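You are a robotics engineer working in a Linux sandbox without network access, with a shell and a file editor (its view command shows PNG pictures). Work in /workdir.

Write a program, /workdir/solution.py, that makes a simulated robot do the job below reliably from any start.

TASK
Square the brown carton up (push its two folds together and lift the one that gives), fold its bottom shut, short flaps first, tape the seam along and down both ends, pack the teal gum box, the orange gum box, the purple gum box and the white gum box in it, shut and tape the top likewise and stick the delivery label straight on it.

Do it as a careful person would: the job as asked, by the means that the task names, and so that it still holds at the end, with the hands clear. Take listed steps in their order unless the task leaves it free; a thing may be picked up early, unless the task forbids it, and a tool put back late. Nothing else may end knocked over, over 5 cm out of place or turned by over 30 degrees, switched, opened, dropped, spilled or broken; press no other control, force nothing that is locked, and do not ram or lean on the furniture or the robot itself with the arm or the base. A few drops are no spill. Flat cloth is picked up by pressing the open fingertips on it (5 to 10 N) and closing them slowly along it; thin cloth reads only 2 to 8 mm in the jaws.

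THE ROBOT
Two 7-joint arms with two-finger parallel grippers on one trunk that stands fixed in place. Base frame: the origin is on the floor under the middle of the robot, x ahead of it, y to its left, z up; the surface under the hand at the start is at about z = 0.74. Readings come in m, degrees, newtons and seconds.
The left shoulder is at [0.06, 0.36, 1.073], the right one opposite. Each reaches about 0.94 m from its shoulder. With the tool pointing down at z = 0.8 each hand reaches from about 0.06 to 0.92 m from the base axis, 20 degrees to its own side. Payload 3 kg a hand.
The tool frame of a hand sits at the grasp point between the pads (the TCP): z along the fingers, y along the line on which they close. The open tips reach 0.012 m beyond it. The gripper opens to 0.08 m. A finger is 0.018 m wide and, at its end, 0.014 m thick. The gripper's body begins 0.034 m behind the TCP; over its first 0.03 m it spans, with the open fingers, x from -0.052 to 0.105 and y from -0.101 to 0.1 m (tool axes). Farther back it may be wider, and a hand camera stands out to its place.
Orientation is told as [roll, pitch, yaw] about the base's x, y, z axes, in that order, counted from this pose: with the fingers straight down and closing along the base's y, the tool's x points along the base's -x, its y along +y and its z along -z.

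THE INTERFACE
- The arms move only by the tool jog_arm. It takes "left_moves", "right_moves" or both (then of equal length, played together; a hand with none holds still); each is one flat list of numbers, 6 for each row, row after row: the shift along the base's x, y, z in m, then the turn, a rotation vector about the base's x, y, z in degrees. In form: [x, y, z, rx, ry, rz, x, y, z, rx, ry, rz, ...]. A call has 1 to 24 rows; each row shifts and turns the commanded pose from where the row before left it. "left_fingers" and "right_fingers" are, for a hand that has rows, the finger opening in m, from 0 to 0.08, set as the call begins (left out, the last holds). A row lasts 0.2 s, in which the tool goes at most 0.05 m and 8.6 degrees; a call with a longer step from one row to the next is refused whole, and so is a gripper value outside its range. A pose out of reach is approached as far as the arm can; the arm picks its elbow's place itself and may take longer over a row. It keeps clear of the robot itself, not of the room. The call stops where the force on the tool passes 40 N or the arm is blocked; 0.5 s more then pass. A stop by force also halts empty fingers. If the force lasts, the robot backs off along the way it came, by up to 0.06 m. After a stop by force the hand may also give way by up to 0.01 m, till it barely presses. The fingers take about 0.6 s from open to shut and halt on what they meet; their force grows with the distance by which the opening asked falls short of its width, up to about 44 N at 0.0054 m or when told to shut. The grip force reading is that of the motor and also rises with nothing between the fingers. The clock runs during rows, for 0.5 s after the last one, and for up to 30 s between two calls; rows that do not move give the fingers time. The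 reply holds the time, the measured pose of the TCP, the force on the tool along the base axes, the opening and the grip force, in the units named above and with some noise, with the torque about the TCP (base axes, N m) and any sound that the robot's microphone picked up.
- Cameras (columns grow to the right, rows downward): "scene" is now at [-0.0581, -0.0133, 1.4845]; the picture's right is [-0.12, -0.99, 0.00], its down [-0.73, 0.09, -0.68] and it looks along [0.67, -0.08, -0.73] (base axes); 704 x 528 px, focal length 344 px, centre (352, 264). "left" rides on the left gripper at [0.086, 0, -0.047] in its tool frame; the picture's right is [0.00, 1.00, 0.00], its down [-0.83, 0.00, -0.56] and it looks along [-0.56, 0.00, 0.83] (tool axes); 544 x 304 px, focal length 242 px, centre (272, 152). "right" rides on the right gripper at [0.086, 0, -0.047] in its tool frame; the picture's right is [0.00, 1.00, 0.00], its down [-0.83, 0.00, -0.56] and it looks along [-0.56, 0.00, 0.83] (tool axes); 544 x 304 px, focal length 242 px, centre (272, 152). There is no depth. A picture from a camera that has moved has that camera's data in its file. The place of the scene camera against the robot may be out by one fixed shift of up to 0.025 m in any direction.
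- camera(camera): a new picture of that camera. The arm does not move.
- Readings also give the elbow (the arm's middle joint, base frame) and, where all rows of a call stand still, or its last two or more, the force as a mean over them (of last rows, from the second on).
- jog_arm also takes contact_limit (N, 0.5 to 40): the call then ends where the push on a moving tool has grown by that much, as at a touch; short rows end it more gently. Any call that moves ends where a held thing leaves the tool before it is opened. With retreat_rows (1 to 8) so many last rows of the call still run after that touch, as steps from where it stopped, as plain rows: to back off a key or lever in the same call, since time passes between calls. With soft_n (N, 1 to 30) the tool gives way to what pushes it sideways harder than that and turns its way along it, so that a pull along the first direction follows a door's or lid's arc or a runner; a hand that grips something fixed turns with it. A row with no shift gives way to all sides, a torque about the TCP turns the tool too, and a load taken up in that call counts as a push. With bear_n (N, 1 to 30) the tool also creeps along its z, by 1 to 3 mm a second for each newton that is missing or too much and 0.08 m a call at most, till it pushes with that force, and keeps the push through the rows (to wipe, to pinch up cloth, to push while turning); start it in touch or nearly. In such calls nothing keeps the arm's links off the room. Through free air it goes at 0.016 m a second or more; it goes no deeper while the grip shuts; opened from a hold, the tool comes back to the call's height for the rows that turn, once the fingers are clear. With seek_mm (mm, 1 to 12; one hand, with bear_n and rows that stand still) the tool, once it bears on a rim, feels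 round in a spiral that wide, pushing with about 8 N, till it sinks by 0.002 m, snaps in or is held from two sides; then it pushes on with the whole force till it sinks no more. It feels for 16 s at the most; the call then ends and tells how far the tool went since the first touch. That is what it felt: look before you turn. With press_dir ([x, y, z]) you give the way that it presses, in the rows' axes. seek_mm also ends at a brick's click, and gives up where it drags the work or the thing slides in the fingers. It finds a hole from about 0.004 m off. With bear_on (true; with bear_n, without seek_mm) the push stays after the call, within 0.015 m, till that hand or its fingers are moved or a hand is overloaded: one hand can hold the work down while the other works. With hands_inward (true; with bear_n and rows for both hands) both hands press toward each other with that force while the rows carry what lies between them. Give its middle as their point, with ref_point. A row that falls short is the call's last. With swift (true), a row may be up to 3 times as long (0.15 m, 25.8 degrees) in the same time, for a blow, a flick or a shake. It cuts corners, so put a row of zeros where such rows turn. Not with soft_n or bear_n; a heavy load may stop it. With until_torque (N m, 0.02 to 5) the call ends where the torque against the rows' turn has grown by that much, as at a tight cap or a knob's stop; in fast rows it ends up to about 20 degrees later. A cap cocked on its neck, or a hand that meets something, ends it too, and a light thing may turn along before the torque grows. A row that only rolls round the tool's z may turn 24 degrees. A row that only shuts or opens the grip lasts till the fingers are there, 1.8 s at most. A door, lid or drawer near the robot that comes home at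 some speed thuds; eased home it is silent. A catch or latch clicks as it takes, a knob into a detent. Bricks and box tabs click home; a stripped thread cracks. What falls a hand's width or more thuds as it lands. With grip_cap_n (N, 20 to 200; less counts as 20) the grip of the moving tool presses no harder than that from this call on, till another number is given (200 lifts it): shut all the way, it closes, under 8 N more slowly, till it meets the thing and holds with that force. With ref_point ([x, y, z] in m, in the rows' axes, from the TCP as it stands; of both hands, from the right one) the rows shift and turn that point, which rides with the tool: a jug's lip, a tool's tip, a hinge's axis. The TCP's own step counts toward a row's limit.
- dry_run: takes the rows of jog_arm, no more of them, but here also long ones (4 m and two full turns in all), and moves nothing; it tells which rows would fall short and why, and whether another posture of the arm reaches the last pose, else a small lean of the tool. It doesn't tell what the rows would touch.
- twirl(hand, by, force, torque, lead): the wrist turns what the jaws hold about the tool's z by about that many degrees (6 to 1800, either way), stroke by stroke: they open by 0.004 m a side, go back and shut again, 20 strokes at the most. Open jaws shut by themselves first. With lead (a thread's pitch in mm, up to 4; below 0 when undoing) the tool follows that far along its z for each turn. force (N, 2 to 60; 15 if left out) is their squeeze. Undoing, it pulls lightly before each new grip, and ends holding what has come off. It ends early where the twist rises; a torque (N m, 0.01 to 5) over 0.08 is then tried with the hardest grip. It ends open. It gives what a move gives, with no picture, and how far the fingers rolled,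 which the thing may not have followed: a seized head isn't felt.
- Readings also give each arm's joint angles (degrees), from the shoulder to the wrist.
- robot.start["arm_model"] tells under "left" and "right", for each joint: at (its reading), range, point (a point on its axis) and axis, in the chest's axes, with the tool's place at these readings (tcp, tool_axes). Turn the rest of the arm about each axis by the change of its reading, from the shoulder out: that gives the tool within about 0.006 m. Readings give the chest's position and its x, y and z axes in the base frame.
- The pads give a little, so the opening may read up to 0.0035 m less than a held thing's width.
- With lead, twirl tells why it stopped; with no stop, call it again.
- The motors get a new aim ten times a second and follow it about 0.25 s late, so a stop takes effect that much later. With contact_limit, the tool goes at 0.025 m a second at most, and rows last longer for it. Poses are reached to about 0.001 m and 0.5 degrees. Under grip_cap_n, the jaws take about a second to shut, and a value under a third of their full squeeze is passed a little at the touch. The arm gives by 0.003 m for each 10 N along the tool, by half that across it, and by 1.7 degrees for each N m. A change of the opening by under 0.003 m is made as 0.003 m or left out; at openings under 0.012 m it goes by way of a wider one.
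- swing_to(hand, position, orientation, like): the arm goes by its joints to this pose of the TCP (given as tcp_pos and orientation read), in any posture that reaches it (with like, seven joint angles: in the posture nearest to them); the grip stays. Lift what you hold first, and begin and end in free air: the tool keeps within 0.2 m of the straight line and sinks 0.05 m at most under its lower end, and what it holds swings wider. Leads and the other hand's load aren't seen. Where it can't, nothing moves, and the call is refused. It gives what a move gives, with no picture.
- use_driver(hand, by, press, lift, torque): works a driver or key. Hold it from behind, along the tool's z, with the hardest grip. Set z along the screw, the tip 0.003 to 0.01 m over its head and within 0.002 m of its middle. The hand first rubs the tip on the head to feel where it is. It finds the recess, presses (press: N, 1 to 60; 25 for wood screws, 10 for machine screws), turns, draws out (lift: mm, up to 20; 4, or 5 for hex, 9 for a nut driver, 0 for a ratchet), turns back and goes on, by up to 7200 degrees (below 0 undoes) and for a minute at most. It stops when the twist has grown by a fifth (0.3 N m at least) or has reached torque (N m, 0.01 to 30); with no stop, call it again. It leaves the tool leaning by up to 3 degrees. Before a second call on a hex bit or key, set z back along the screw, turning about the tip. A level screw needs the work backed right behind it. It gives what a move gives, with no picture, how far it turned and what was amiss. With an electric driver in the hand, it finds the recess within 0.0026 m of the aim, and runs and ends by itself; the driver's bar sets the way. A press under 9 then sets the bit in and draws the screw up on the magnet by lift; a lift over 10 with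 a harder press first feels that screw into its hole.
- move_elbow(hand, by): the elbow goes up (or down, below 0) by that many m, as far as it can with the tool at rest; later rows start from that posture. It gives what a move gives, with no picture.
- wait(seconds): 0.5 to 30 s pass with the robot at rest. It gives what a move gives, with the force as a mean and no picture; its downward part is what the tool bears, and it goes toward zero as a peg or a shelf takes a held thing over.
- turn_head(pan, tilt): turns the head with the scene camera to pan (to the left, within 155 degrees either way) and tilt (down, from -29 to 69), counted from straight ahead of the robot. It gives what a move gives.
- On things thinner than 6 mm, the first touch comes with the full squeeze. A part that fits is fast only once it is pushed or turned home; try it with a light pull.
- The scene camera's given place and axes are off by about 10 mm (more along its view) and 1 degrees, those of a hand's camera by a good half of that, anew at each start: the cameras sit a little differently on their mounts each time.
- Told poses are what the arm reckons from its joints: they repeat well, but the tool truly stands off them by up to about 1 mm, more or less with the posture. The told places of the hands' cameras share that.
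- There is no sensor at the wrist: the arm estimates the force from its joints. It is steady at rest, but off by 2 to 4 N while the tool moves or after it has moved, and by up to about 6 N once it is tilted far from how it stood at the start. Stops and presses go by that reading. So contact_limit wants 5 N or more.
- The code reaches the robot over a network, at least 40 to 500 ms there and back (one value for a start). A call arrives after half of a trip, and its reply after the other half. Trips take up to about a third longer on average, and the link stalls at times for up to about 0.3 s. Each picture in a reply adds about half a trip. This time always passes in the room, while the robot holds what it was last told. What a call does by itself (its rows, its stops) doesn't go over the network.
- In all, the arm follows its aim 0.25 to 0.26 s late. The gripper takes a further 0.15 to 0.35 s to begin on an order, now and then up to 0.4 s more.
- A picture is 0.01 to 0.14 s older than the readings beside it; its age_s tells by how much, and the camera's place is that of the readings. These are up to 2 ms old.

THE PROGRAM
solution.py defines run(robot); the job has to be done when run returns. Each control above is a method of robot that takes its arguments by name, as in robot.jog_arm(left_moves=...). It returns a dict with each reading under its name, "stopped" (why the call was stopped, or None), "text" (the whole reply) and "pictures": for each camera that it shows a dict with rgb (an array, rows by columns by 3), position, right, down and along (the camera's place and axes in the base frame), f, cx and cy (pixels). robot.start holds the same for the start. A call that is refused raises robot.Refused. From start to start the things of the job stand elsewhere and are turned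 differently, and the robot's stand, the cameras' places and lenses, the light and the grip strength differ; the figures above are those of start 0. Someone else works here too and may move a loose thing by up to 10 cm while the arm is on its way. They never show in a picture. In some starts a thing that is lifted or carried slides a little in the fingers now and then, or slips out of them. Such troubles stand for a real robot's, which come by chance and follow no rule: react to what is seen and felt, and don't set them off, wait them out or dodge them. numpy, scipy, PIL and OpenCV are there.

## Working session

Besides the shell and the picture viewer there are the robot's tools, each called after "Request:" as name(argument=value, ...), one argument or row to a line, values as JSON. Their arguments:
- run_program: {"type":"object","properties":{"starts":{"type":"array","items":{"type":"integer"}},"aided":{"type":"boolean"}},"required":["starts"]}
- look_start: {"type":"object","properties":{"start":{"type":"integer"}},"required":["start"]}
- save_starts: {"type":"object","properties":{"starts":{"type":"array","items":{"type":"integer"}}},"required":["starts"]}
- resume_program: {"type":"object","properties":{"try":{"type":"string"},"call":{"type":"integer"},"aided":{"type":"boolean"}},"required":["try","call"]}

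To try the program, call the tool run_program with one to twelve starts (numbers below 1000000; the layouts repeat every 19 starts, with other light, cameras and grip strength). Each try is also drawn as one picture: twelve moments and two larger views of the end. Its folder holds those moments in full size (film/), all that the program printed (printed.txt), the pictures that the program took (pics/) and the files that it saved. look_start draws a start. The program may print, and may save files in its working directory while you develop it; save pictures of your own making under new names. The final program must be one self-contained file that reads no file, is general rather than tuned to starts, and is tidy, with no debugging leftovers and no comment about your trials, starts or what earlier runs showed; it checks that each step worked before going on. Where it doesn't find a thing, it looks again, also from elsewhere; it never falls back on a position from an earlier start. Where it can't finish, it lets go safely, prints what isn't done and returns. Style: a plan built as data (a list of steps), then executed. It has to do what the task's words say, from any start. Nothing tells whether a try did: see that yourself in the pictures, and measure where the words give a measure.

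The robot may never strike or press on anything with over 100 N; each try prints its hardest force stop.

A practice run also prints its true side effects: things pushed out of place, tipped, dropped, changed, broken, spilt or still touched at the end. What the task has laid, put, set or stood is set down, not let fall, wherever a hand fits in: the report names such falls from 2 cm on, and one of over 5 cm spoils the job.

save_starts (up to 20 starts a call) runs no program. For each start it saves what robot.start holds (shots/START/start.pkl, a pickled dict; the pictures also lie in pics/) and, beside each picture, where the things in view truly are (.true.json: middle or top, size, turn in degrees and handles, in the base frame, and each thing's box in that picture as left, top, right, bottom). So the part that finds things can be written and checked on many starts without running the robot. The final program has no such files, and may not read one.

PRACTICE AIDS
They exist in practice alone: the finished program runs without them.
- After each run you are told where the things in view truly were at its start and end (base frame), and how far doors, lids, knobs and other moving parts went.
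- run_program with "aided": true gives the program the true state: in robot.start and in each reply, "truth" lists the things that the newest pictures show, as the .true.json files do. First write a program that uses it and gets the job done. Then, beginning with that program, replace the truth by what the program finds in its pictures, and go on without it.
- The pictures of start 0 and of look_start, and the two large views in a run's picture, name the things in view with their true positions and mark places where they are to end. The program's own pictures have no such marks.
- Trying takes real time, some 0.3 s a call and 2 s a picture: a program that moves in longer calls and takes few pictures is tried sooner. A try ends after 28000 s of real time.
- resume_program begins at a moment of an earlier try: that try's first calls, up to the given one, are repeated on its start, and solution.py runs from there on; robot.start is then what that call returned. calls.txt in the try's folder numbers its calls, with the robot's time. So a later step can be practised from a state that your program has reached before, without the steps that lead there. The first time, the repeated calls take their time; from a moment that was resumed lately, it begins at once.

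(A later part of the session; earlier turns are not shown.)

Request:
run_program(
  starts=[19,20,23,27,28,29,30,31,32,33],
  aided=true,
)

```text
start 19: the program ran to its end; ended at 1035 s after 483 calls; force stops 0; side effects: none; picture: runs/050_start19/film.png
truly, at the start (base frame, m): teal gum box middle [0.566, 0.024, 0.758], turned -92.0 degrees; brown carton inside top [0.511, -0.134, 0.806], turned -136.0 degrees; orange gum box middle [0.506, 0.109, 0.758], turned -76.0 degrees; purple gum box middle [0.671, 0.003, 0.758], turned -151.0 degrees; white gum box middle [0.635, 0.112, 0.758], turned -17.0 degrees; delivery label middle [0.764, 0.11, 0.815], turned -96.0 degrees; white lead middle [0.591, 0.28, 0.743]; white plug middle [0.709, 0.232, 0.746], turned -90.0 degrees; white plug middle [0.709, 0.328, 0.746], turned -90.0 degrees; green plug middle [0.71, 0.392, 0.746], turned -90.0 degrees; brown carton back top flap middle [0.507, -0.309, 0.75], turned to 0.0 degrees (shut 90.0, open 0.0); brown carton front top flap middle [0.596, -0.221, 0.742], turned to 0.0 degrees (shut 90.0, open 0.0); brown carton back wall middle [0.451, -0.251, 0.75], turned to 178.0 degrees (shut 90.0, open 0.0); brown carton left top flap middle [0.617, -0.196, 0.748], turned to 0.0 degrees (shut 90.0, open 0.0); label feeder middle [0.807, 0.105, 0.777], turned -96.0 degrees; brown carton left wall middle [0.564, -0.141, 0.748], turned to 2.0 degrees (shut 90.0, open 0.0)
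truly, at the end (base frame, m): brown carton middle [0.513, -0.034, 0.79], turned 5.0 degrees; delivery label middle [0.521, -0.065, 0.84], turned -85.0 degrees; brown carton left top flap middle [0.457, -0.102, 0.834], turned to 89.8 degrees (shut 90.0, open 0.0); brown carton back top flap middle [0.528, -0.13, 0.838], turned to 90.1 degrees (shut 90.0, open 0.0); brown carton front top flap middle [0.516, -0.066, 0.838], turned to 90.2 degrees (shut 90.0, open 0.0); brown carton left wall middle [0.425, -0.106, 0.79], turned to 86.9 degrees (shut 90.0, open 0.0); brown carton back wall middle [0.53, -0.162, 0.79], turned to 93.1 degrees (shut 90.0, open 0.0); brown carton right wall middle [0.618, -0.09, 0.79], turned to 86.9 degrees (shut 90.0, open 0.0); white lead middle [0.591, 0.28, 0.743]
truly, parts that move: brown carton back top flap turns from 90 (shut) to 0 (open) degrees: 0 at the start, -97 to 90.4 on the way, 90.1 at the end; brown carton front top flap turns from 90 (shut) to 0 (open) degrees: 0 at the start, -96.1 to 90.4 on the way, 90.2 at the end; brown carton back wall turns from 90 (shut) to 0 (open) degrees: 178 at the start, 45 to 178 on the way, 93.1 at the end; brown carton left top flap turns from 90 (shut) to 0 (open) degrees: 0 at the start, 0 to 97.4 on the way, 89.8 at the end; brown carton left wall turns from 90 (shut) to 0 (open) degrees: 2 at the start, 2 to 135 on the way, 86.9 at the end; brown carton back bottom flap turns from 90 (shut) to 0 (open) degrees: 0 at the start, 0 to 90.4 on the way, 90 at the end; brown carton front bottom flap turns from 90 (shut) to 0 (open) degrees: 0 at the start, -1.1 to 90.4 on the way, 90 at the end; brown carton left bottom flap turns from 90 (shut) to 0 (open) degrees: 0 at the start, 0 to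 147.1 on the way, 89.6 at the end
set the gum boxes aside: the grip is not as wide as it should be
set the gum boxes aside: the teal gum box was not where it should be
The carton is packed, taped and labelled.

start 20: the program ran to its end; ended at 1035 s after 500 calls; force stops 0; side effects: none; picture: runs/050_start20/film.png
truly, at the start (base frame, m): brown carton middle [0.737, -0.069, 0.742], turned -105.0 degrees; teal gum box middle [0.686, 0.171, 0.758], turned 138.0 degrees; brown carton inside top [0.697, -0.058, 0.806], turned -105.0 degrees; orange gum box middle [0.575, 0.024, 0.758], turned 177.0 degrees; purple gum box middle [0.804, 0.109, 0.758], turned -92.0 degrees; white gum box middle [0.529, 0.204, 0.758], turned 27.0 degrees; delivery label middle [0.881, 0.177, 0.815], turned -82.0 degrees; brown carton back bottom flap middle [0.627, -0.168, 0.75], turned to 0.0 degrees (shut 90.0, open 0.0); brown carton back wall middle [0.704, -0.189, 0.75], turned to 178.0 degrees (shut 90.0, open 0.0); red tape gun middle [0.652, -0.372, 0.769], turned -22.0 degrees; brown carton back top flap middle [0.782, -0.21, 0.75], turned to 0.0 degrees (shut 90.0, open 0.0); brown carton front bottom flap middle [0.66, -0.048, 0.742], turned to 0.0 degrees (shut 90.0, open 0.0); brown carton left bottom flap middle [0.672, -0.017, 0.748], turned to 0.0 degrees (shut 90.0, open 0.0); brown carton left wall middle [0.746, -0.037, 0.748], turned to 2.0 degrees (shut 90.0, open 0.0); brown carton front top flap middle [0.815, -0.09, 0.742], turned to 0.0 degrees (shut 90.0, open 0.0); white lead middle [0.691, 0.38, 0.743]
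truly, at the end (base frame, m): brown carton middle [0.511, -0.033, 0.79], turned 4.0 degrees; delivery label middle [0.517, -0.064, 0.84], turned -84.0 degrees; brown carton left top flap middle [0.454, -0.1, 0.834], turned to 89.9 degrees (shut 90.0, open 0.0); brown carton back top flap middle [0.525, -0.128, 0.838], turned to 90.2 degrees (shut 90.0, open 0.0); brown carton front top flap middle [0.514, -0.064, 0.838], turned to 90.3 degrees (shut 90.0, open 0.0); brown carton left wall middle [0.423, -0.104, 0.79], turned to 87.0 degrees (shut 90.0, open 0.0); brown carton back wall middle [0.527, -0.16, 0.79], turned to 93.0 degrees (shut 90.0, open 0.0); brown carton right wall middle [0.616, -0.089, 0.79], turned to 87.0 degrees (shut 90.0, open 0.0)
truly, parts that move: brown carton back bottom flap turns from 90 (shut) to 0 (open) degrees: 0 at the start, 0 to 90.4 on the way, 90 at the end; brown carton back wall turns from 90 (shut) to 0 (open) degrees: 178 at the start, 45 to 178 on the way, 93 at the end; brown carton back top flap turns from 90 (shut) to 0 (open) degrees: 0 at the start, -97.9 to 90.4 on the way, 90.2 at the end; brown carton front bottom flap turns from 90 (shut) to 0 (open) degrees: 0 at the start, -1.3 to 90.4 on the way, 90 at the end; brown carton left bottom flap turns from 90 (shut) to 0 (open) degrees: 0 at the start, 0 to 151.6 on the way, 89.6 at the end; brown carton left wall turns from 90 (shut) to 0 (open) degrees: 2 at the start, 2 to 135 on the way, 87 at the end; brown carton front top flap turns from 90 (shut) to 0 (open) degrees: 0 at the start, -97.3 to 90.4 on the way, 90.3 at the end; brown carton right bottom flap turns from 90 (shut) to 0 (open) degrees: -0 at the start, -0 to 150.2 on the way, 89.7 at the end
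pack the teal gum box: the fingers met something on the way down
pack the teal gum box: the teal gum box was not where it should be
The carton is packed, taped and labelled.

start 23: the program ran to its end; ended at 1084 s after 515 calls; force stops 0; side effects: none; picture: runs/050_start23/film.png
truly, at the start (base frame, m): brown carton middle [0.622, -0.095, 0.742], turned -106.0 degrees; teal gum box middle [0.517, 0.109, 0.758], turned 154.0 degrees; brown carton inside top [0.581, -0.084, 0.806], turned -106.0 degrees; orange gum box middle [0.675, 0.205, 0.758], turned -84.0 degrees; purple gum box middle [0.789, 0.27, 0.758], turned -179.0 degrees; white gum box middle [0.729, 0.065, 0.758], turned -96.0 degrees; delivery label middle [0.799, 0.151, 0.815], turned -91.0 degrees; brown carton back wall middle [0.587, -0.215, 0.75], turned to 178.0 degrees (shut 90.0, open 0.0); brown carton back bottom flap middle [0.51, -0.193, 0.75], turned to 0.0 degrees (shut 90.0, open 0.0); brown carton back top flap middle [0.664, -0.238, 0.75], turned to 0.0 degrees (shut 90.0, open 0.0); brown carton front bottom flap middle [0.545, -0.073, 0.742], turned to 0.0 degrees (shut 90.0, open 0.0); brown carton left wall middle [0.631, -0.064, 0.748], turned to 2.0 degrees (shut 90.0, open 0.0); brown carton left bottom flap middle [0.558, -0.043, 0.748], turned to 0.0 degrees (shut 90.0, open 0.0); brown carton front top flap middle [0.699, -0.118, 0.742], turned to 0.0 degrees (shut 90.0, open 0.0); brown carton left top flap middle [0.704, -0.085, 0.748], turned to 0.0 degrees (shut 90.0, open 0.0); white lead middle [0.641, 0.38, 0.743]
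truly, at the end (base frame, m): brown carton middle [0.622, -0.095, 0.742], turned -106.0 degrees; teal gum box middle [0.46, 0.49, 0.758], turned -180.0 degrees; brown carton inside top [0.581, -0.084, 0.806], turned -106.0 degrees; orange gum box middle [0.46, 0.592, 0.758], turned 180.0 degrees; purple gum box middle [0.601, 0.263, 0.762], turned -108.0 degrees; white gum box middle [0.46, 0.391, 0.758], turned 180.0 degrees; delivery label middle [0.799, 0.151, 0.815], turned -91.0 degrees; brown carton back bottom flap middle [0.51, -0.193, 0.75], turned to 0.0 degrees (shut 90.0, open 0.0); brown carton front bottom flap middle [0.545, -0.073, 0.742], turned to 0.0 degrees (shut 90.0, open 0.0); brown carton left bottom flap middle [0.558, -0.043, 0.748], turned to 0.0 degrees (shut 90.0, open 0.0); brown carton back wall middle [0.587, -0.215, 0.75], turned to 178.0 degrees (shut 90.0, open 0.0); brown carton left wall middle [0.631, -0.064, 0.748], turned to 2.0 degrees (shut 90.0, open 0.0); brown carton back top flap middle [0.664, -0.238, 0.75], turned to 0.0 degrees (shut 90.0, open 0.0)
truly, parts that move: brown carton back wall turns from 90 (shut) to 0 (open) degrees: 178 at the start, 178 to 178 on the way, 178 at the end; brown carton back bottom flap turns from 90 (shut) to 0 (open) degrees: 0 at the start, 0 to 0 on the way, 0 at the end; brown carton back top flap turns from 90 (shut) to 0 (open) degrees: 0 at the start, 0 to 0 on the way, 0 at the end; brown carton front bottom flap turns from 90 (shut) to 0 (open) degrees: 0 at the start, 0 to 0 on the way, 0 at the end; brown carton left wall turns from 90 (shut) to 0 (open) degrees: 2 at the start, 2 to 2 on the way, 2 at the end; brown carton left bottom flap turns from 90 (shut) to 0 (open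) degrees: 0 at the start, 0 to 0 on the way, 0 at the end; brown carton front top flap turns from 90 (shut) to 0 (open) degrees: 0 at the start, 0 to 0 on the way, 0 at the end; brown carton left top flap turns from 90 (shut) to 0 (open) degrees: 0 at the start, 0 to 0 on the way, 0 at the end
Not done: set the gum boxes aside; draw the flat carton near; square the carton up; stand it bottom up; fold the short bottom flaps; turn it lengthwise; fold the long bottom flaps; tape the bottom; put the tape gun back; tip it on end; tip it on its bottom; spread the long top flaps; pack the teal gum box; pack the orange gum box; pack the purple gum box; pack the white gum box; fold the short top flaps; fold the long top flaps; tape the top; put the tape gun back; make way to the label; stick the label on

start 27: the program ran to its end; ended at 1069 s after 466 calls; force stops 0; side effects: none; picture: runs/050_start27/film.png
truly, at the start (base frame, m): brown carton middle [0.56, -0.08, 0.742], turned -108.0 degrees; teal gum box middle [0.518, 0.084, 0.758], turned 106.0 degrees; brown carton inside top [0.519, -0.068, 0.806], turned -108.0 degrees; orange gum box middle [0.451, 0.195, 0.758], turned 159.0 degrees; purple gum box middle [0.747, 0.006, 0.758], turned 32.0 degrees; white gum box middle [0.561, 0.202, 0.758], turned 20.0 degrees; delivery label middle [0.668, 0.177, 0.815], turned -79.0 degrees; brown carton back wall middle [0.522, -0.199, 0.75], turned to 178.0 degrees (shut 90.0, open 0.0); brown carton back bottom flap middle [0.445, -0.175, 0.75], turned to 0.0 degrees (shut 90.0, open 0.0); brown carton front bottom flap middle [0.483, -0.056, 0.742], turned to 0.0 degrees (shut 90.0, open 0.0); brown carton back top flap middle [0.598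, -0.224, 0.75], turned to 0.0 degrees (shut 90.0, open 0.0); brown carton left wall middle [0.569, -0.049, 0.748], turned to 2.0 degrees (shut 90.0, open 0.0); brown carton left bottom flap middle [0.497, -0.026, 0.748], turned to 0.0 degrees (shut 90.0, open 0.0); brown carton front top flap middle [0.636, -0.105, 0.742], turned to 0.0 degrees (shut 90.0, open 0.0); brown carton left top flap middle [0.642, -0.072, 0.748], turned to 0.0 degrees (shut 90.0, open 0.0); white lead middle [0.591, 0.38, 0.743]
truly, at the end (base frame, m): brown carton middle [0.511, -0.033, 0.79], turned 4.0 degrees; delivery label middle [0.521, -0.064, 0.84], turned -84.0 degrees; brown carton left top flap middle [0.454, -0.101, 0.834], turned to 89.9 degrees (shut 90.0, open 0.0); brown carton back top flap middle [0.525, -0.129, 0.838], turned to 90.1 degrees (shut 90.0, open 0.0); brown carton front top flap middle [0.514, -0.065, 0.838], turned to 90.2 degrees (shut 90.0, open 0.0); brown carton left wall middle [0.423, -0.105, 0.79], turned to 87.1 degrees (shut 90.0, open 0.0); brown carton back wall middle [0.527, -0.161, 0.79], turned to 92.9 degrees (shut 90.0, open 0.0); brown carton right wall middle [0.616, -0.09, 0.79], turned to 87.1 degrees (shut 90.0, open 0.0); label feeder middle [0.71, 0.185, 0.777], turned -79.0 degrees
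truly, parts that move: brown carton back wall turns from 90 (shut) to 0 (open) degrees: 178 at the start, 45 to 178 on the way, 92.9 at the end; brown carton back bottom flap turns from 90 (shut) to 0 (open) degrees: 0 at the start, 0 to 90.4 on the way, 90 at the end; brown carton front bottom flap turns from 90 (shut) to 0 (open) degrees: 0 at the start, -1.2 to 90.4 on the way, 90 at the end; brown carton back top flap turns from 90 (shut) to 0 (open) degrees: 0 at the start, -98.7 to 90.4 on the way, 90.1 at the end; brown carton left wall turns from 90 (shut) to 0 (open) degrees: 2 at the start, 2 to 135 on the way, 87.1 at the end; brown carton left bottom flap turns from 90 (shut) to 0 (open) degrees: 0 at the start, 0 to 149.7 on the way, 89.6 at the end; brown carton front top flap turns from 90 (shut) to 0 (open) degrees: 0 at the start, -97.8 to 90.4 on the way, 90.2 at the end; brown carton left top flap turns from 90 (shut) to 0 (open) degrees: 0 at the start, 0 to 101.6 on the way, 89.9 at the end
The carton is packed, taped and labelled.

start 28: the program ran to its end; ended at 1517 s after 678 calls; force stops 0; side effects: none; picture: runs/050_start28/film.png
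truly, at the start (base frame, m): teal gum box middle [0.691, 0.133, 0.758], turned -77.0 degrees; brown carton inside top [0.726, -0.16, 0.806], turned 151.0 degrees; orange gum box middle [0.64, 0.239, 0.758], turned 3.0 degrees; purple gum box middle [0.718, 0.045, 0.758], turned 127.0 degrees; white gum box middle [0.792, 0.189, 0.758], turned 115.0 degrees; delivery label middle [0.89, 0.161, 0.815], turned -63.0 degrees; brown carton back top flap middle [0.558, -0.207, 0.75], turned to 0.0 degrees (shut 90.0, open 0.0); brown carton back wall middle [0.596, -0.136, 0.75], turned to 178.0 degrees (shut 90.0, open 0.0); brown carton right wall middle [0.567, -0.121, 0.744], turned to 2.0 degrees (shut 90.0, open 0.0); brown carton back bottom flap middle [0.635, -0.066, 0.75], turned to 0.0 degrees (shut 90.0, open 0.0); brown carton front top flap middle [0.667, -0.267, 0.742], turned to 0.0 degrees (shut 90.0, open 0.0); brown carton right bottom flap middle [0.604, -0.054, 0.744], turned to -0.0 degrees (shut 90.0, open 0.0); brown carton left top flap middle [0.698, -0.279, 0.748], turned to 0.0 degrees (shut 90.0, open 0.0); brown carton left wall middle [0.734, -0.212, 0.748], turned to 2.0 degrees (shut 90.0, open 0.0); white lead middle [0.691, 0.38, 0.743]; brown carton front bottom flap middle [0.744, -0.126, 0.742], turned to 0.0 degrees (shut 90.0, open 0.0)
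truly, at the end (base frame, m): brown carton middle [0.524, 0.062, 0.79], turned 5.0 degrees; delivery label middle [0.89, 0.161, 0.815], turned -63.0 degrees; brown carton left top flap middle [0.468, -0.006, 0.834], turned to 89.9 degrees (shut 90.0, open 0.0); brown carton left wall middle [0.436, -0.01, 0.79], turned to 87.1 degrees (shut 90.0, open 0.0); brown carton right top flap middle [0.598, 0.002, 0.834], turned to 89.9 degrees (shut 90.0, open 0.0); brown carton back top flap middle [0.538, -0.034, 0.838], turned to 90.2 degrees (shut 90.0, open 0.0); brown carton front top flap middle [0.527, 0.03, 0.838], turned to 90.2 degrees (shut 90.0, open 0.0); brown carton back wall middle [0.541, -0.066, 0.79], turned to 92.9 degrees (shut 90.0, open 0.0); brown carton right wall middle [0.629, 0.006, 0.79], turned to 87.1 degrees (shut 90.0, open 0.0); label feeder middle [0.928, 0.181, 0.777], turned -63.0 degrees; carton leaflet middle [0.988, -0.166, 0.873], turned -95.0 degrees; white plug middle [0.809, 0.332, 0.746], turned -90.0 degrees
truly, parts that move: brown carton back top flap turns from 90 (shut) to 0 (open) degrees: 0 at the start, -96.9 to 90.4 on the way, 90.2 at the end; brown carton back wall turns from 90 (shut) to 0 (open) degrees: 178 at the start, 45 to 178 on the way, 92.9 at the end; brown carton right wall turns from 90 (shut) to 0 (open) degrees: 2 at the start, 2 to 91 on the way, 87.1 at the end; brown carton back bottom flap turns from 90 (shut) to 0 (open) degrees: 0 at the start, 0 to 90.4 on the way, 90 at the end; brown carton front top flap turns from 90 (shut) to 0 (open) degrees: 0 at the start, -98.1 to 90.4 on the way, 90.2 at the end; brown carton right bottom flap turns from 90 (shut) to 0 (open) degrees: -0 at the start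, -0 to 151.8 on the way, 89.7 at the end; brown carton left top flap turns from 90 (shut) to 0 (open) degrees: 0 at the start, 0 to 97.6 on the way, 89.9 at the end; brown carton left wall turns from 90 (shut) to 0 (open) degrees: 2 at the start, 2 to 135 on the way, 87.1 at the end
tape the top: the hand felt nothing where the carton should be
tape the top: stopped in row 5 (right hand): the held thing left the tool; the commanded pose is now the measured one
Not done: tape the top; put the tape gun back; make way to the label; stick the label on

start 29: the program ran to its end; ended at 1273 s after 549 calls; force stops 0; side effects: none; picture: runs/050_start29/film.png
truly, at the start (base frame, m): brown carton middle [0.681, -0.236, 0.742], turned -87.0 degrees; teal gum box middle [0.611, -0.035, 0.758], turned 137.0 degrees; brown carton inside top [0.639, -0.238, 0.806], turned -87.0 degrees; orange gum box middle [0.476, -0.154, 0.758], turned -167.0 degrees; purple gum box middle [0.728, -0.063, 0.758], turned 32.0 degrees; white gum box middle [0.702, 0.04, 0.758], turned 87.0 degrees; delivery label middle [0.795, 0.062, 0.815], turned -86.0 degrees; brown carton front bottom flap middle [0.601, -0.239, 0.742], turned to 0.0 degrees (shut 90.0, open 0.0); brown carton back bottom flap middle [0.606, -0.364, 0.75], turned to 0.0 degrees (shut 90.0, open 0.0); brown carton left bottom flap middle [0.603, -0.207, 0.748], turned to 0.0 degrees (shut 90.0, open 0.0); brown carton back wall middle [0.686, -0.361, 0.75], turned to 178.0 degrees (shut 90.0, open 0.0); brown carton left wall middle [0.679, -0.203, 0.748], turned to 2.0 degrees (shut 90.0, open 0.0); white lead middle [0.641, 0.23, 0.743]; brown carton left top flap middle [0.755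, -0.2, 0.748], turned to 0.0 degrees (shut 90.0, open 0.0); brown carton front top flap middle [0.761, -0.232, 0.742], turned to 0.0 degrees (shut 90.0, open 0.0); brown carton back top flap middle [0.766, -0.357, 0.75], turned to 0.0 degrees (shut 90.0, open 0.0)
truly, at the end (base frame, m): brown carton middle [0.514, -0.071, 0.79], turned 5.0 degrees; delivery label middle [0.52, -0.104, 0.84], turned -84.0 degrees; brown carton left top flap middle [0.458, -0.14, 0.834], turned to 89.8 degrees (shut 90.0, open 0.0); brown carton front top flap middle [0.517, -0.103, 0.838], turned to 90.2 degrees (shut 90.0, open 0.0); brown carton back top flap middle [0.529, -0.167, 0.838], turned to 90.1 degrees (shut 90.0, open 0.0); brown carton right top flap middle [0.588, -0.13, 0.834], turned to 89.8 degrees (shut 90.0, open 0.0); brown carton left wall middle [0.426, -0.144, 0.79], turned to 86.9 degrees (shut 90.0, open 0.0); brown carton back wall middle [0.532, -0.199, 0.79], turned to 93.1 degrees (shut 90.0, open 0.0); brown carton right wall middle [0.619, -0.126, 0.79], turned to 86.9 degrees (shut 90.0, open 0.0); white lead middle [0.641, 0.23, 0.743]
truly, parts that move: brown carton front bottom flap turns from 90 (shut) to 0 (open) degrees: 0 at the start, -1.3 to 90.4 on the way, 90 at the end; brown carton back bottom flap turns from 90 (shut) to 0 (open) degrees: 0 at the start, 0 to 90.4 on the way, 90 at the end; brown carton left bottom flap turns from 90 (shut) to 0 (open) degrees: 0 at the start, 0 to 149.8 on the way, 89.6 at the end; brown carton back wall turns from 90 (shut) to 0 (open) degrees: 178 at the start, 45 to 178 on the way, 93.1 at the end; brown carton left wall turns from 90 (shut) to 0 (open) degrees: 2 at the start, 2 to 135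 on the way, 86.9 at the end; brown carton left top flap turns from 90 (shut) to 0 (open) degrees: 0 at the start, 0 to 98.5 on the way, 89.8 at the end; brown carton front top flap turns from 90 (shut) to 0 (open) degrees: 0 at the start, -96.9 to 90.4 on the way, 90.2 at the end; brown carton back top flap turns from 90 (shut) to 0 (open) degrees: 0 at the start, -96.9 to 90.4 on the way, 90.1 at the end
set the gum boxes aside: stopped in row 13 (left hand): the held thing left the tool; the commanded pose is now the measured one
set the gum boxes aside: the orange gum box was not where it should be
set the gum boxes aside: stopped in row 3 (left hand): the held thing left the tool; the commanded pose is now the measured one
set the gum boxes aside: stopped in row 3 (right hand): the held thing left the tool; the commanded pose is now the measured one
tape the bottom: stopped in row 4 (right hand): the held thing left the tool; the commanded pose is now the measured one
tape the top: stopped in row 18 (right hand): the held thing left the tool; the commanded pose is now the measured one
The carton is packed, taped and labelled.

start 30: the program ran to its end; ended at 1189 s after 519 calls; force stops 0; side effects: none; picture: runs/050_start30/film.png
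truly, at the start (base frame, m): brown carton middle [0.75, -0.124, 0.742], turned -123.0 degrees; teal gum box middle [0.616, 0.138, 0.758], turned -108.0 degrees; brown carton inside top [0.714, -0.101, 0.806], turned -123.0 degrees; orange gum box middle [0.725, 0.163, 0.758], turned -61.0 degrees; purple gum box middle [0.61, 0.052, 0.758], turned -125.0 degrees; white gum box middle [0.766, 0.068, 0.758], turned -142.0 degrees; delivery label middle [0.859, 0.079, 0.815], turned -96.0 degrees; brown carton right bottom flap middle [0.601, -0.215, 0.744], turned to -0.0 degrees (shut 90.0, open 0.0); brown carton back bottom flap middle [0.615, -0.186, 0.75], turned to 0.0 degrees (shut 90.0, open 0.0); brown carton back wall middle [0.682, -0.229, 0.75], turned to 178.0 degrees (shut 90.0, open 0.0); white lead middle [0.691, 0.28, 0.743]; brown carton back top flap middle [0.75, -0.272, 0.75], turned to 0.0 degrees (shut 90.0, open 0.0); brown carton front bottom flap middle [0.682, -0.081, 0.742], turned to 0.0 degrees (shut 90.0, open 0.0); white plug middle [0.809, 0.232, 0.746], turned -90.0 degrees; brown carton left bottom flap middle [0.703, -0.055, 0.748], turned to 0.0 degrees (shut 90.0, open 0.0); white plug middle [0.809, 0.328, 0.746], turned -90.0 degrees
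truly, at the end (base frame, m): brown carton middle [0.534, 0.061, 0.851], turned -176.0 degrees; teal gum box middle [0.46, 0.489, 0.758], turned 179.0 degrees; brown carton inside top [0.539, -0.003, 0.894], turned -176.0 degrees; orange gum box middle [0.461, 0.391, 0.758], turned -180.0 degrees; purple gum box middle [0.461, 0.59, 0.758], turned -180.0 degrees; white gum box middle [0.461, 0.29, 0.758], turned 90.0 degrees; delivery label middle [0.859, 0.079, 0.815], turned -96.0 degrees; brown carton back bottom flap middle [0.536, -0.042, 0.919], turned to 53.1 degrees (shut 90.0, open 0.0); brown carton front bottom flap middle [0.536, 0.036, 0.919], turned to 53.2 degrees (shut 90.0, open 0.0); brown carton right bottom flap middle [0.471, -0.009, 0.895], turned to 90.4 degrees (shut 90.0, open 0.0); brown carton right wall middle [0.439, -0.01, 0.851], turned to 86.9 degrees (shut 90.0, open 0.0); brown carton back wall middle [0.538, -0.067, 0.851], turned to 93.1 degrees (shut 90.0, open 0.0); brown carton left bottom flap middle [0.601, 0.003, 0.896], turned to 89.4 degrees (shut 90.0, open 0.0); brown carton left wall middle [0.633, 0.004, 0.851], turned to 86.9 degrees (shut 90.0, open 0.0); brown carton right top flap middle [0.439, -0.01, 0.775], turned to -0.0 degrees (shut 90.0, open 0.0); brown carton back top flap middle [0.538, -0.067, 0.771], turned to 0.7 degrees (shut 90.0, open 0.0)
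truly, parts that move: brown carton right bottom flap turns from 90 (shut) to 0 (open) degrees: -0 at the start, -0 to 151 on the way, 90.4 at the end; brown carton back bottom flap turns from 90 (shut) to 0 (open) degrees: 0 at the start, 0 to 90.4 on the way, 53.1 at the end; brown carton back wall turns from 90 (shut) to 0 (open) degrees: 178 at the start, 45 to 178 on the way, 93.1 at the end; brown carton back top flap turns from 90 (shut) to 0 (open) degrees: 0 at the start, 0 to 1.9 on the way, 0.7 at the end; brown carton front bottom flap turns from 90 (shut) to 0 (open) degrees: 0 at the start, -1.2 to 90.5 on the way, 53.2 at the end; brown carton left bottom flap turns from 90 (shut) to 0 (open) degrees: 0 at the start, 0 to 149.2 on the way, 89.4 at the end; brown carton right wall turns from 90 (shut) to 0 (open) degrees: 2 at the start, 2 to 90.9 on the way, 86.9 at the end; brown carton left wall turns from 90 (shut) to 0 (open) degrees: 2 at the start, 2 to 135 on the way, 86.9 at the end
tape the bottom: the hand felt nothing where the carton should be
Not done: tape the bottom; put the tape gun back; tip it on end; tip it on its bottom; spread the long top flaps; pack the teal gum box; pack the orange gum box; pack the purple gum box; pack the white gum box; fold the short top flaps; fold the long top flaps; tape the top; put the tape gun back; make way to the label; stick the label on

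start 31: the program ran to its end; ended at 1093 s after 524 calls; force stops 0; side effects: none; picture: runs/050_start31/film.png
truly, at the start (base frame, m): brown carton middle [0.502, -0.188, 0.742], turned -103.0 degrees; teal gum box middle [0.551, 0.181, 0.758], turned -148.0 degrees; brown carton inside top [0.462, -0.178, 0.806], turned -103.0 degrees; orange gum box middle [0.712, -0.143, 0.758], turned 179.0 degrees; purple gum box middle [0.425, 0.114, 0.758], turned -144.0 degrees; white gum box middle [0.624, 0.057, 0.758], turned -74.0 degrees; delivery label middle [0.799, 0.067, 0.815], turned -87.0 degrees; brown carton back top flap middle [0.552, -0.328, 0.75], turned to 0.0 degrees (shut 90.0, open 0.0); brown carton back wall middle [0.474, -0.309, 0.75], turned to 178.0 degrees (shut 90.0, open 0.0); brown carton front top flap middle [0.58, -0.206, 0.742], turned to 0.0 degrees (shut 90.0, open 0.0); brown carton back bottom flap middle [0.396, -0.291, 0.75], turned to 0.0 degrees (shut 90.0, open 0.0); brown carton left top flap middle [0.584, -0.174, 0.748], turned to 0.0 degrees (shut 90.0, open 0.0); white lead middle [0.591, 0.28, 0.743]; brown carton left wall middle [0.51, -0.156, 0.748], turned to 2.0 degrees (shut 90.0, open 0.0); brown carton front bottom flap middle [0.425, -0.17, 0.742], turned to 0.0 degrees (shut 90.0, open 0.0); brown carton left bottom flap middle [0.436, -0.139, 0.748], turned to 0.0 degrees (shut 90.0, open 0.0)
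truly, at the end (base frame, m): brown carton middle [0.51, -0.066, 0.79], turned 4.0 degrees; delivery label middle [0.516, -0.097, 0.84], turned -85.0 degrees; brown carton left top flap middle [0.454, -0.133, 0.834], turned to 89.9 degrees (shut 90.0, open 0.0); brown carton front top flap middle [0.513, -0.098, 0.838], turned to 90.3 degrees (shut 90.0, open 0.0); brown carton back top flap middle [0.524, -0.162, 0.838], turned to 90.1 degrees (shut 90.0, open 0.0); brown carton right top flap middle [0.583, -0.126, 0.834], turned to 89.9 degrees (shut 90.0, open 0.0); brown carton left wall middle [0.422, -0.137, 0.79], turned to 86.9 degrees (shut 90.0, open 0.0); brown carton back wall middle [0.526, -0.194, 0.79], turned to 93.1 degrees (shut 90.0, open 0.0); brown carton right wall middle [0.615, -0.123, 0.79], turned to 86.9 degrees (shut 90.0, open 0.0); white lead middle [0.591, 0.28, 0.743]
truly, parts that move: brown carton back top flap turns from 90 (shut) to 0 (open) degrees: 0 at the start, -97.1 to 90.4 on the way, 90.1 at the end; brown carton back wall turns from 90 (shut) to 0 (open) degrees: 178 at the start, 45 to 178 on the way, 93.1 at the end; brown carton front top flap turns from 90 (shut) to 0 (open) degrees: 0 at the start, -97.1 to 90.4 on the way, 90.3 at the end; brown carton back bottom flap turns from 90 (shut) to 0 (open) degrees: 0 at the start, 0 to 90.4 on the way, 90 at the end; brown carton left top flap turns from 90 (shut) to 0 (open) degrees: 0 at the start, 0 to 97.5 on the way, 89.9 at the end; brown carton left wall turns from 90 (shut) to 0 (open) degrees: 2 at the start, 2 to 135 on the way, 86.9 at the end; brown carton front bottom flap turns from 90 (shut) to 0 (open) degrees: 0 at the start, -1.1 to 90.4 on the way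, 90 at the end; brown carton left bottom flap turns from 90 (shut) to 0 (open) degrees: 0 at the start, 0 to 149.4 on the way, 89.6 at the end
pack the teal gum box: the grip is not as wide as it should be
pack the teal gum box: the teal gum box was not where it should be
The carton is packed, taped and labelled.

start 32: the program ran to its end; ended at 1116 s after 513 calls; force stops 0; side effects: none; picture: runs/050_start32/film.png
truly, at the start (base frame, m): brown carton middle [0.7, -0.077, 0.742], turned -79.0 degrees; teal gum box middle [0.531, 0.064, 0.758], turned 66.0 degrees; brown carton inside top [0.659, -0.085, 0.806], turned -79.0 degrees; orange gum box middle [0.667, 0.173, 0.758], turned 166.0 degrees; purple gum box middle [0.53, 0.179, 0.758], turned 90.0 degrees; white gum box middle [0.598, 0.288, 0.758], turned 7.0 degrees; delivery label middle [0.757, 0.163, 0.815], turned -72.0 degrees; brown carton back bottom flap middle [0.645, -0.215, 0.75], turned to 0.0 degrees (shut 90.0, open 0.0); brown carton back wall middle [0.724, -0.2, 0.75], turned to 178.0 degrees (shut 90.0, open 0.0); brown carton front bottom flap middle [0.622, -0.092, 0.742], turned to 0.0 degrees (shut 90.0, open 0.0); brown carton left bottom flap middle [0.619, -0.059, 0.748], turned to 0.0 degrees (shut 90.0, open 0.0); brown carton back top flap middle [0.802, -0.185, 0.75], turned to 0.0 degrees (shut 90.0, open 0.0); brown carton left wall middle [0.694, -0.045, 0.748], turned to 2.0 degrees (shut 90.0, open 0.0); red tape gun middle [0.732, -0.37, 0.769], turned -3.0 degrees; white lead middle [0.691, 0.38, 0.743]; brown carton front top flap middle [0.779, -0.062, 0.742], turned to 0.0 degrees (shut 90.0, open 0.0)
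truly, at the end (base frame, m): brown carton middle [0.51, -0.032, 0.79], turned 5.0 degrees; delivery label middle [0.518, -0.062, 0.84], turned -84.0 degrees; brown carton left top flap middle [0.454, -0.1, 0.834], turned to 89.8 degrees (shut 90.0, open 0.0); brown carton back top flap middle [0.525, -0.128, 0.838], turned to 90.1 degrees (shut 90.0, open 0.0); brown carton front top flap middle [0.513, -0.064, 0.838], turned to 90.2 degrees (shut 90.0, open 0.0); brown carton left wall middle [0.423, -0.105, 0.79], turned to 87.0 degrees (shut 90.0, open 0.0); brown carton back wall middle [0.528, -0.16, 0.79], turned to 93.0 degrees (shut 90.0, open 0.0); brown carton right wall middle [0.616, -0.087, 0.79], turned to 87.0 degrees (shut 90.0, open 0.0)
truly, parts that move: brown carton back bottom flap turns from 90 (shut) to 0 (open) degrees: 0 at the start, 0 to 90.4 on the way, 90 at the end; brown carton back wall turns from 90 (shut) to 0 (open) degrees: 178 at the start, 45 to 178 on the way, 93 at the end; brown carton front bottom flap turns from 90 (shut) to 0 (open) degrees: 0 at the start, -1 to 90.4 on the way, 90 at the end; brown carton left bottom flap turns from 90 (shut) to 0 (open) degrees: 0 at the start, 0 to 149.6 on the way, 89.6 at the end; brown carton back top flap turns from 90 (shut) to 0 (open) degrees: 0 at the start, -97.6 to 90.4 on the way, 90.1 at the end; brown carton left wall turns from 90 (shut) to 0 (open) degrees: 2 at the start, 2 to 135 on the way, 87 at the end; brown carton front top flap turns from 90 (shut) to 0 (open) degrees: 0 at the start, -96.2 to 90.4 on the way, 90.2 at the end; brown carton left top flap turns from 90 (shut) to 0 (open) degrees: 0 at the start, 0 to 99 on the way, 89.8 at the end
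pack the white gum box: the fingers met something on the way down
pack the white gum box: the white gum box was not where it should be
The carton is packed, taped and labelled.

start 33: the program ran to its end; ended at 1193 s after 512 calls; force stops 0; side effects: none; picture: runs/050_start33/film.png
truly, at the start (base frame, m): brown carton middle [0.556, -0.103, 0.742], turned -78.0 degrees; teal gum box middle [0.56, 0.111, 0.758], turned -51.0 degrees; brown carton inside top [0.515, -0.112, 0.806], turned -78.0 degrees; orange gum box middle [0.689, 0.175, 0.758], turned 62.0 degrees; purple gum box middle [0.672, 0.269, 0.758], turned 65.0 degrees; white gum box middle [0.44, 0.262, 0.758], turned 14.0 degrees; delivery label middle [0.791, 0.141, 0.815], turned -92.0 degrees; white lead middle [0.591, 0.38, 0.743]; brown carton back top flap middle [0.661, -0.209, 0.75], turned to 0.0 degrees (shut 90.0, open 0.0); brown carton front top flap middle [0.634, -0.087, 0.742], turned to 0.0 degrees (shut 90.0, open 0.0); brown carton left top flap middle [0.624, -0.055, 0.748], turned to 0.0 degrees (shut 90.0, open 0.0); brown carton back wall middle [0.582, -0.225, 0.75], turned to 178.0 degrees (shut 90.0, open 0.0); white plug middle [0.709, 0.332, 0.746], turned -90.0 degrees; brown carton left wall middle [0.549, -0.071, 0.748], turned to 2.0 degrees (shut 90.0, open 0.0); white plug middle [0.709, 0.428, 0.746], turned -90.0 degrees; carton leaflet middle [0.925, -0.15, 0.873], turned -90.0 degrees
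truly, at the end (base frame, m): brown carton middle [0.528, 0.065, 0.851], turned -176.0 degrees; teal gum box middle [0.46, 0.39, 0.758], turned 180.0 degrees; brown carton inside top [0.533, 0.001, 0.894], turned -176.0 degrees; orange gum box middle [0.46, 0.289, 0.758], turned 0.0 degrees; purple gum box middle [0.461, 0.589, 0.758], turned 0.0 degrees; white gum box middle [0.46, 0.49, 0.758], turned 0.0 degrees; delivery label middle [0.791, 0.141, 0.815], turned -92.0 degrees; brown carton back bottom flap middle [0.529, -0.038, 0.919], turned to 53.2 degrees (shut 90.0, open 0.0); brown carton front bottom flap middle [0.53, 0.039, 0.919], turned to 53.2 degrees (shut 90.0, open 0.0); brown carton right bottom flap middle [0.465, -0.005, 0.896], turned to 90.4 degrees (shut 90.0, open 0.0); brown carton back wall middle [0.531, -0.064, 0.851], turned to 93.1 degrees (shut 90.0, open 0.0); brown carton right wall middle [0.433, -0.006, 0.851], turned to 86.9 degrees (shut 90.0, open 0.0); brown carton left bottom flap middle [0.594, 0.007, 0.896], turned to 90.1 degrees (shut 90.0, open 0.0); brown carton left wall middle [0.626, 0.007, 0.851], turned to 86.9 degrees (shut 90.0, open 0.0); brown carton right top flap middle [0.433, -0.006, 0.775], turned to -0.0 degrees (shut 90.0, open 0.0); brown carton front top flap middle [0.528, 0.064, 0.771], turned to 0.9 degrees (shut 90.0, open 0.0)
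truly, parts that move: brown carton back top flap turns from 90 (shut) to 0 (open) degrees: 0 at the start, 0 to 2 on the way, 0.9 at the end; brown carton front top flap turns from 90 (shut) to 0 (open) degrees: 0 at the start, -1.2 to 2 on the way, 0.9 at the end; brown carton left top flap turns from 90 (shut) to 0 (open) degrees: 0 at the start, 0 to 0 on the way, -0 at the end; brown carton back wall turns from 90 (shut) to 0 (open) degrees: 178 at the start, 45 to 178 on the way, 93.1 at the end; brown carton left wall turns from 90 (shut) to 0 (open) degrees: 2 at the start, 2 to 135 on the way, 86.9 at the end; brown carton left bottom flap turns from 90 (shut) to 0 (open) degrees: 0 at the start, 0 to 150.5 on the way, 90.1 at the end; brown carton front bottom flap turns from 90 (shut) to 0 (open) degrees: 0 at the start, -1.2 to 90.5 on the way, 53.2 at the end; brown carton back bottom flap turns from 90 (shut) to 0 (open) degrees: 0 at the start, 0 to 90.4 on the way, 53.2 at the end
Not done: tape the bottom; put the tape gun back; tip it on end; tip it on its bottom; spread the long top flaps; pack the teal gum box; pack the orange gum box; pack the purple gum box; pack the white gum box; fold the short top flaps; fold the long top flaps; tape the top; put the tape gun back; make way to the label; stick the label on
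```

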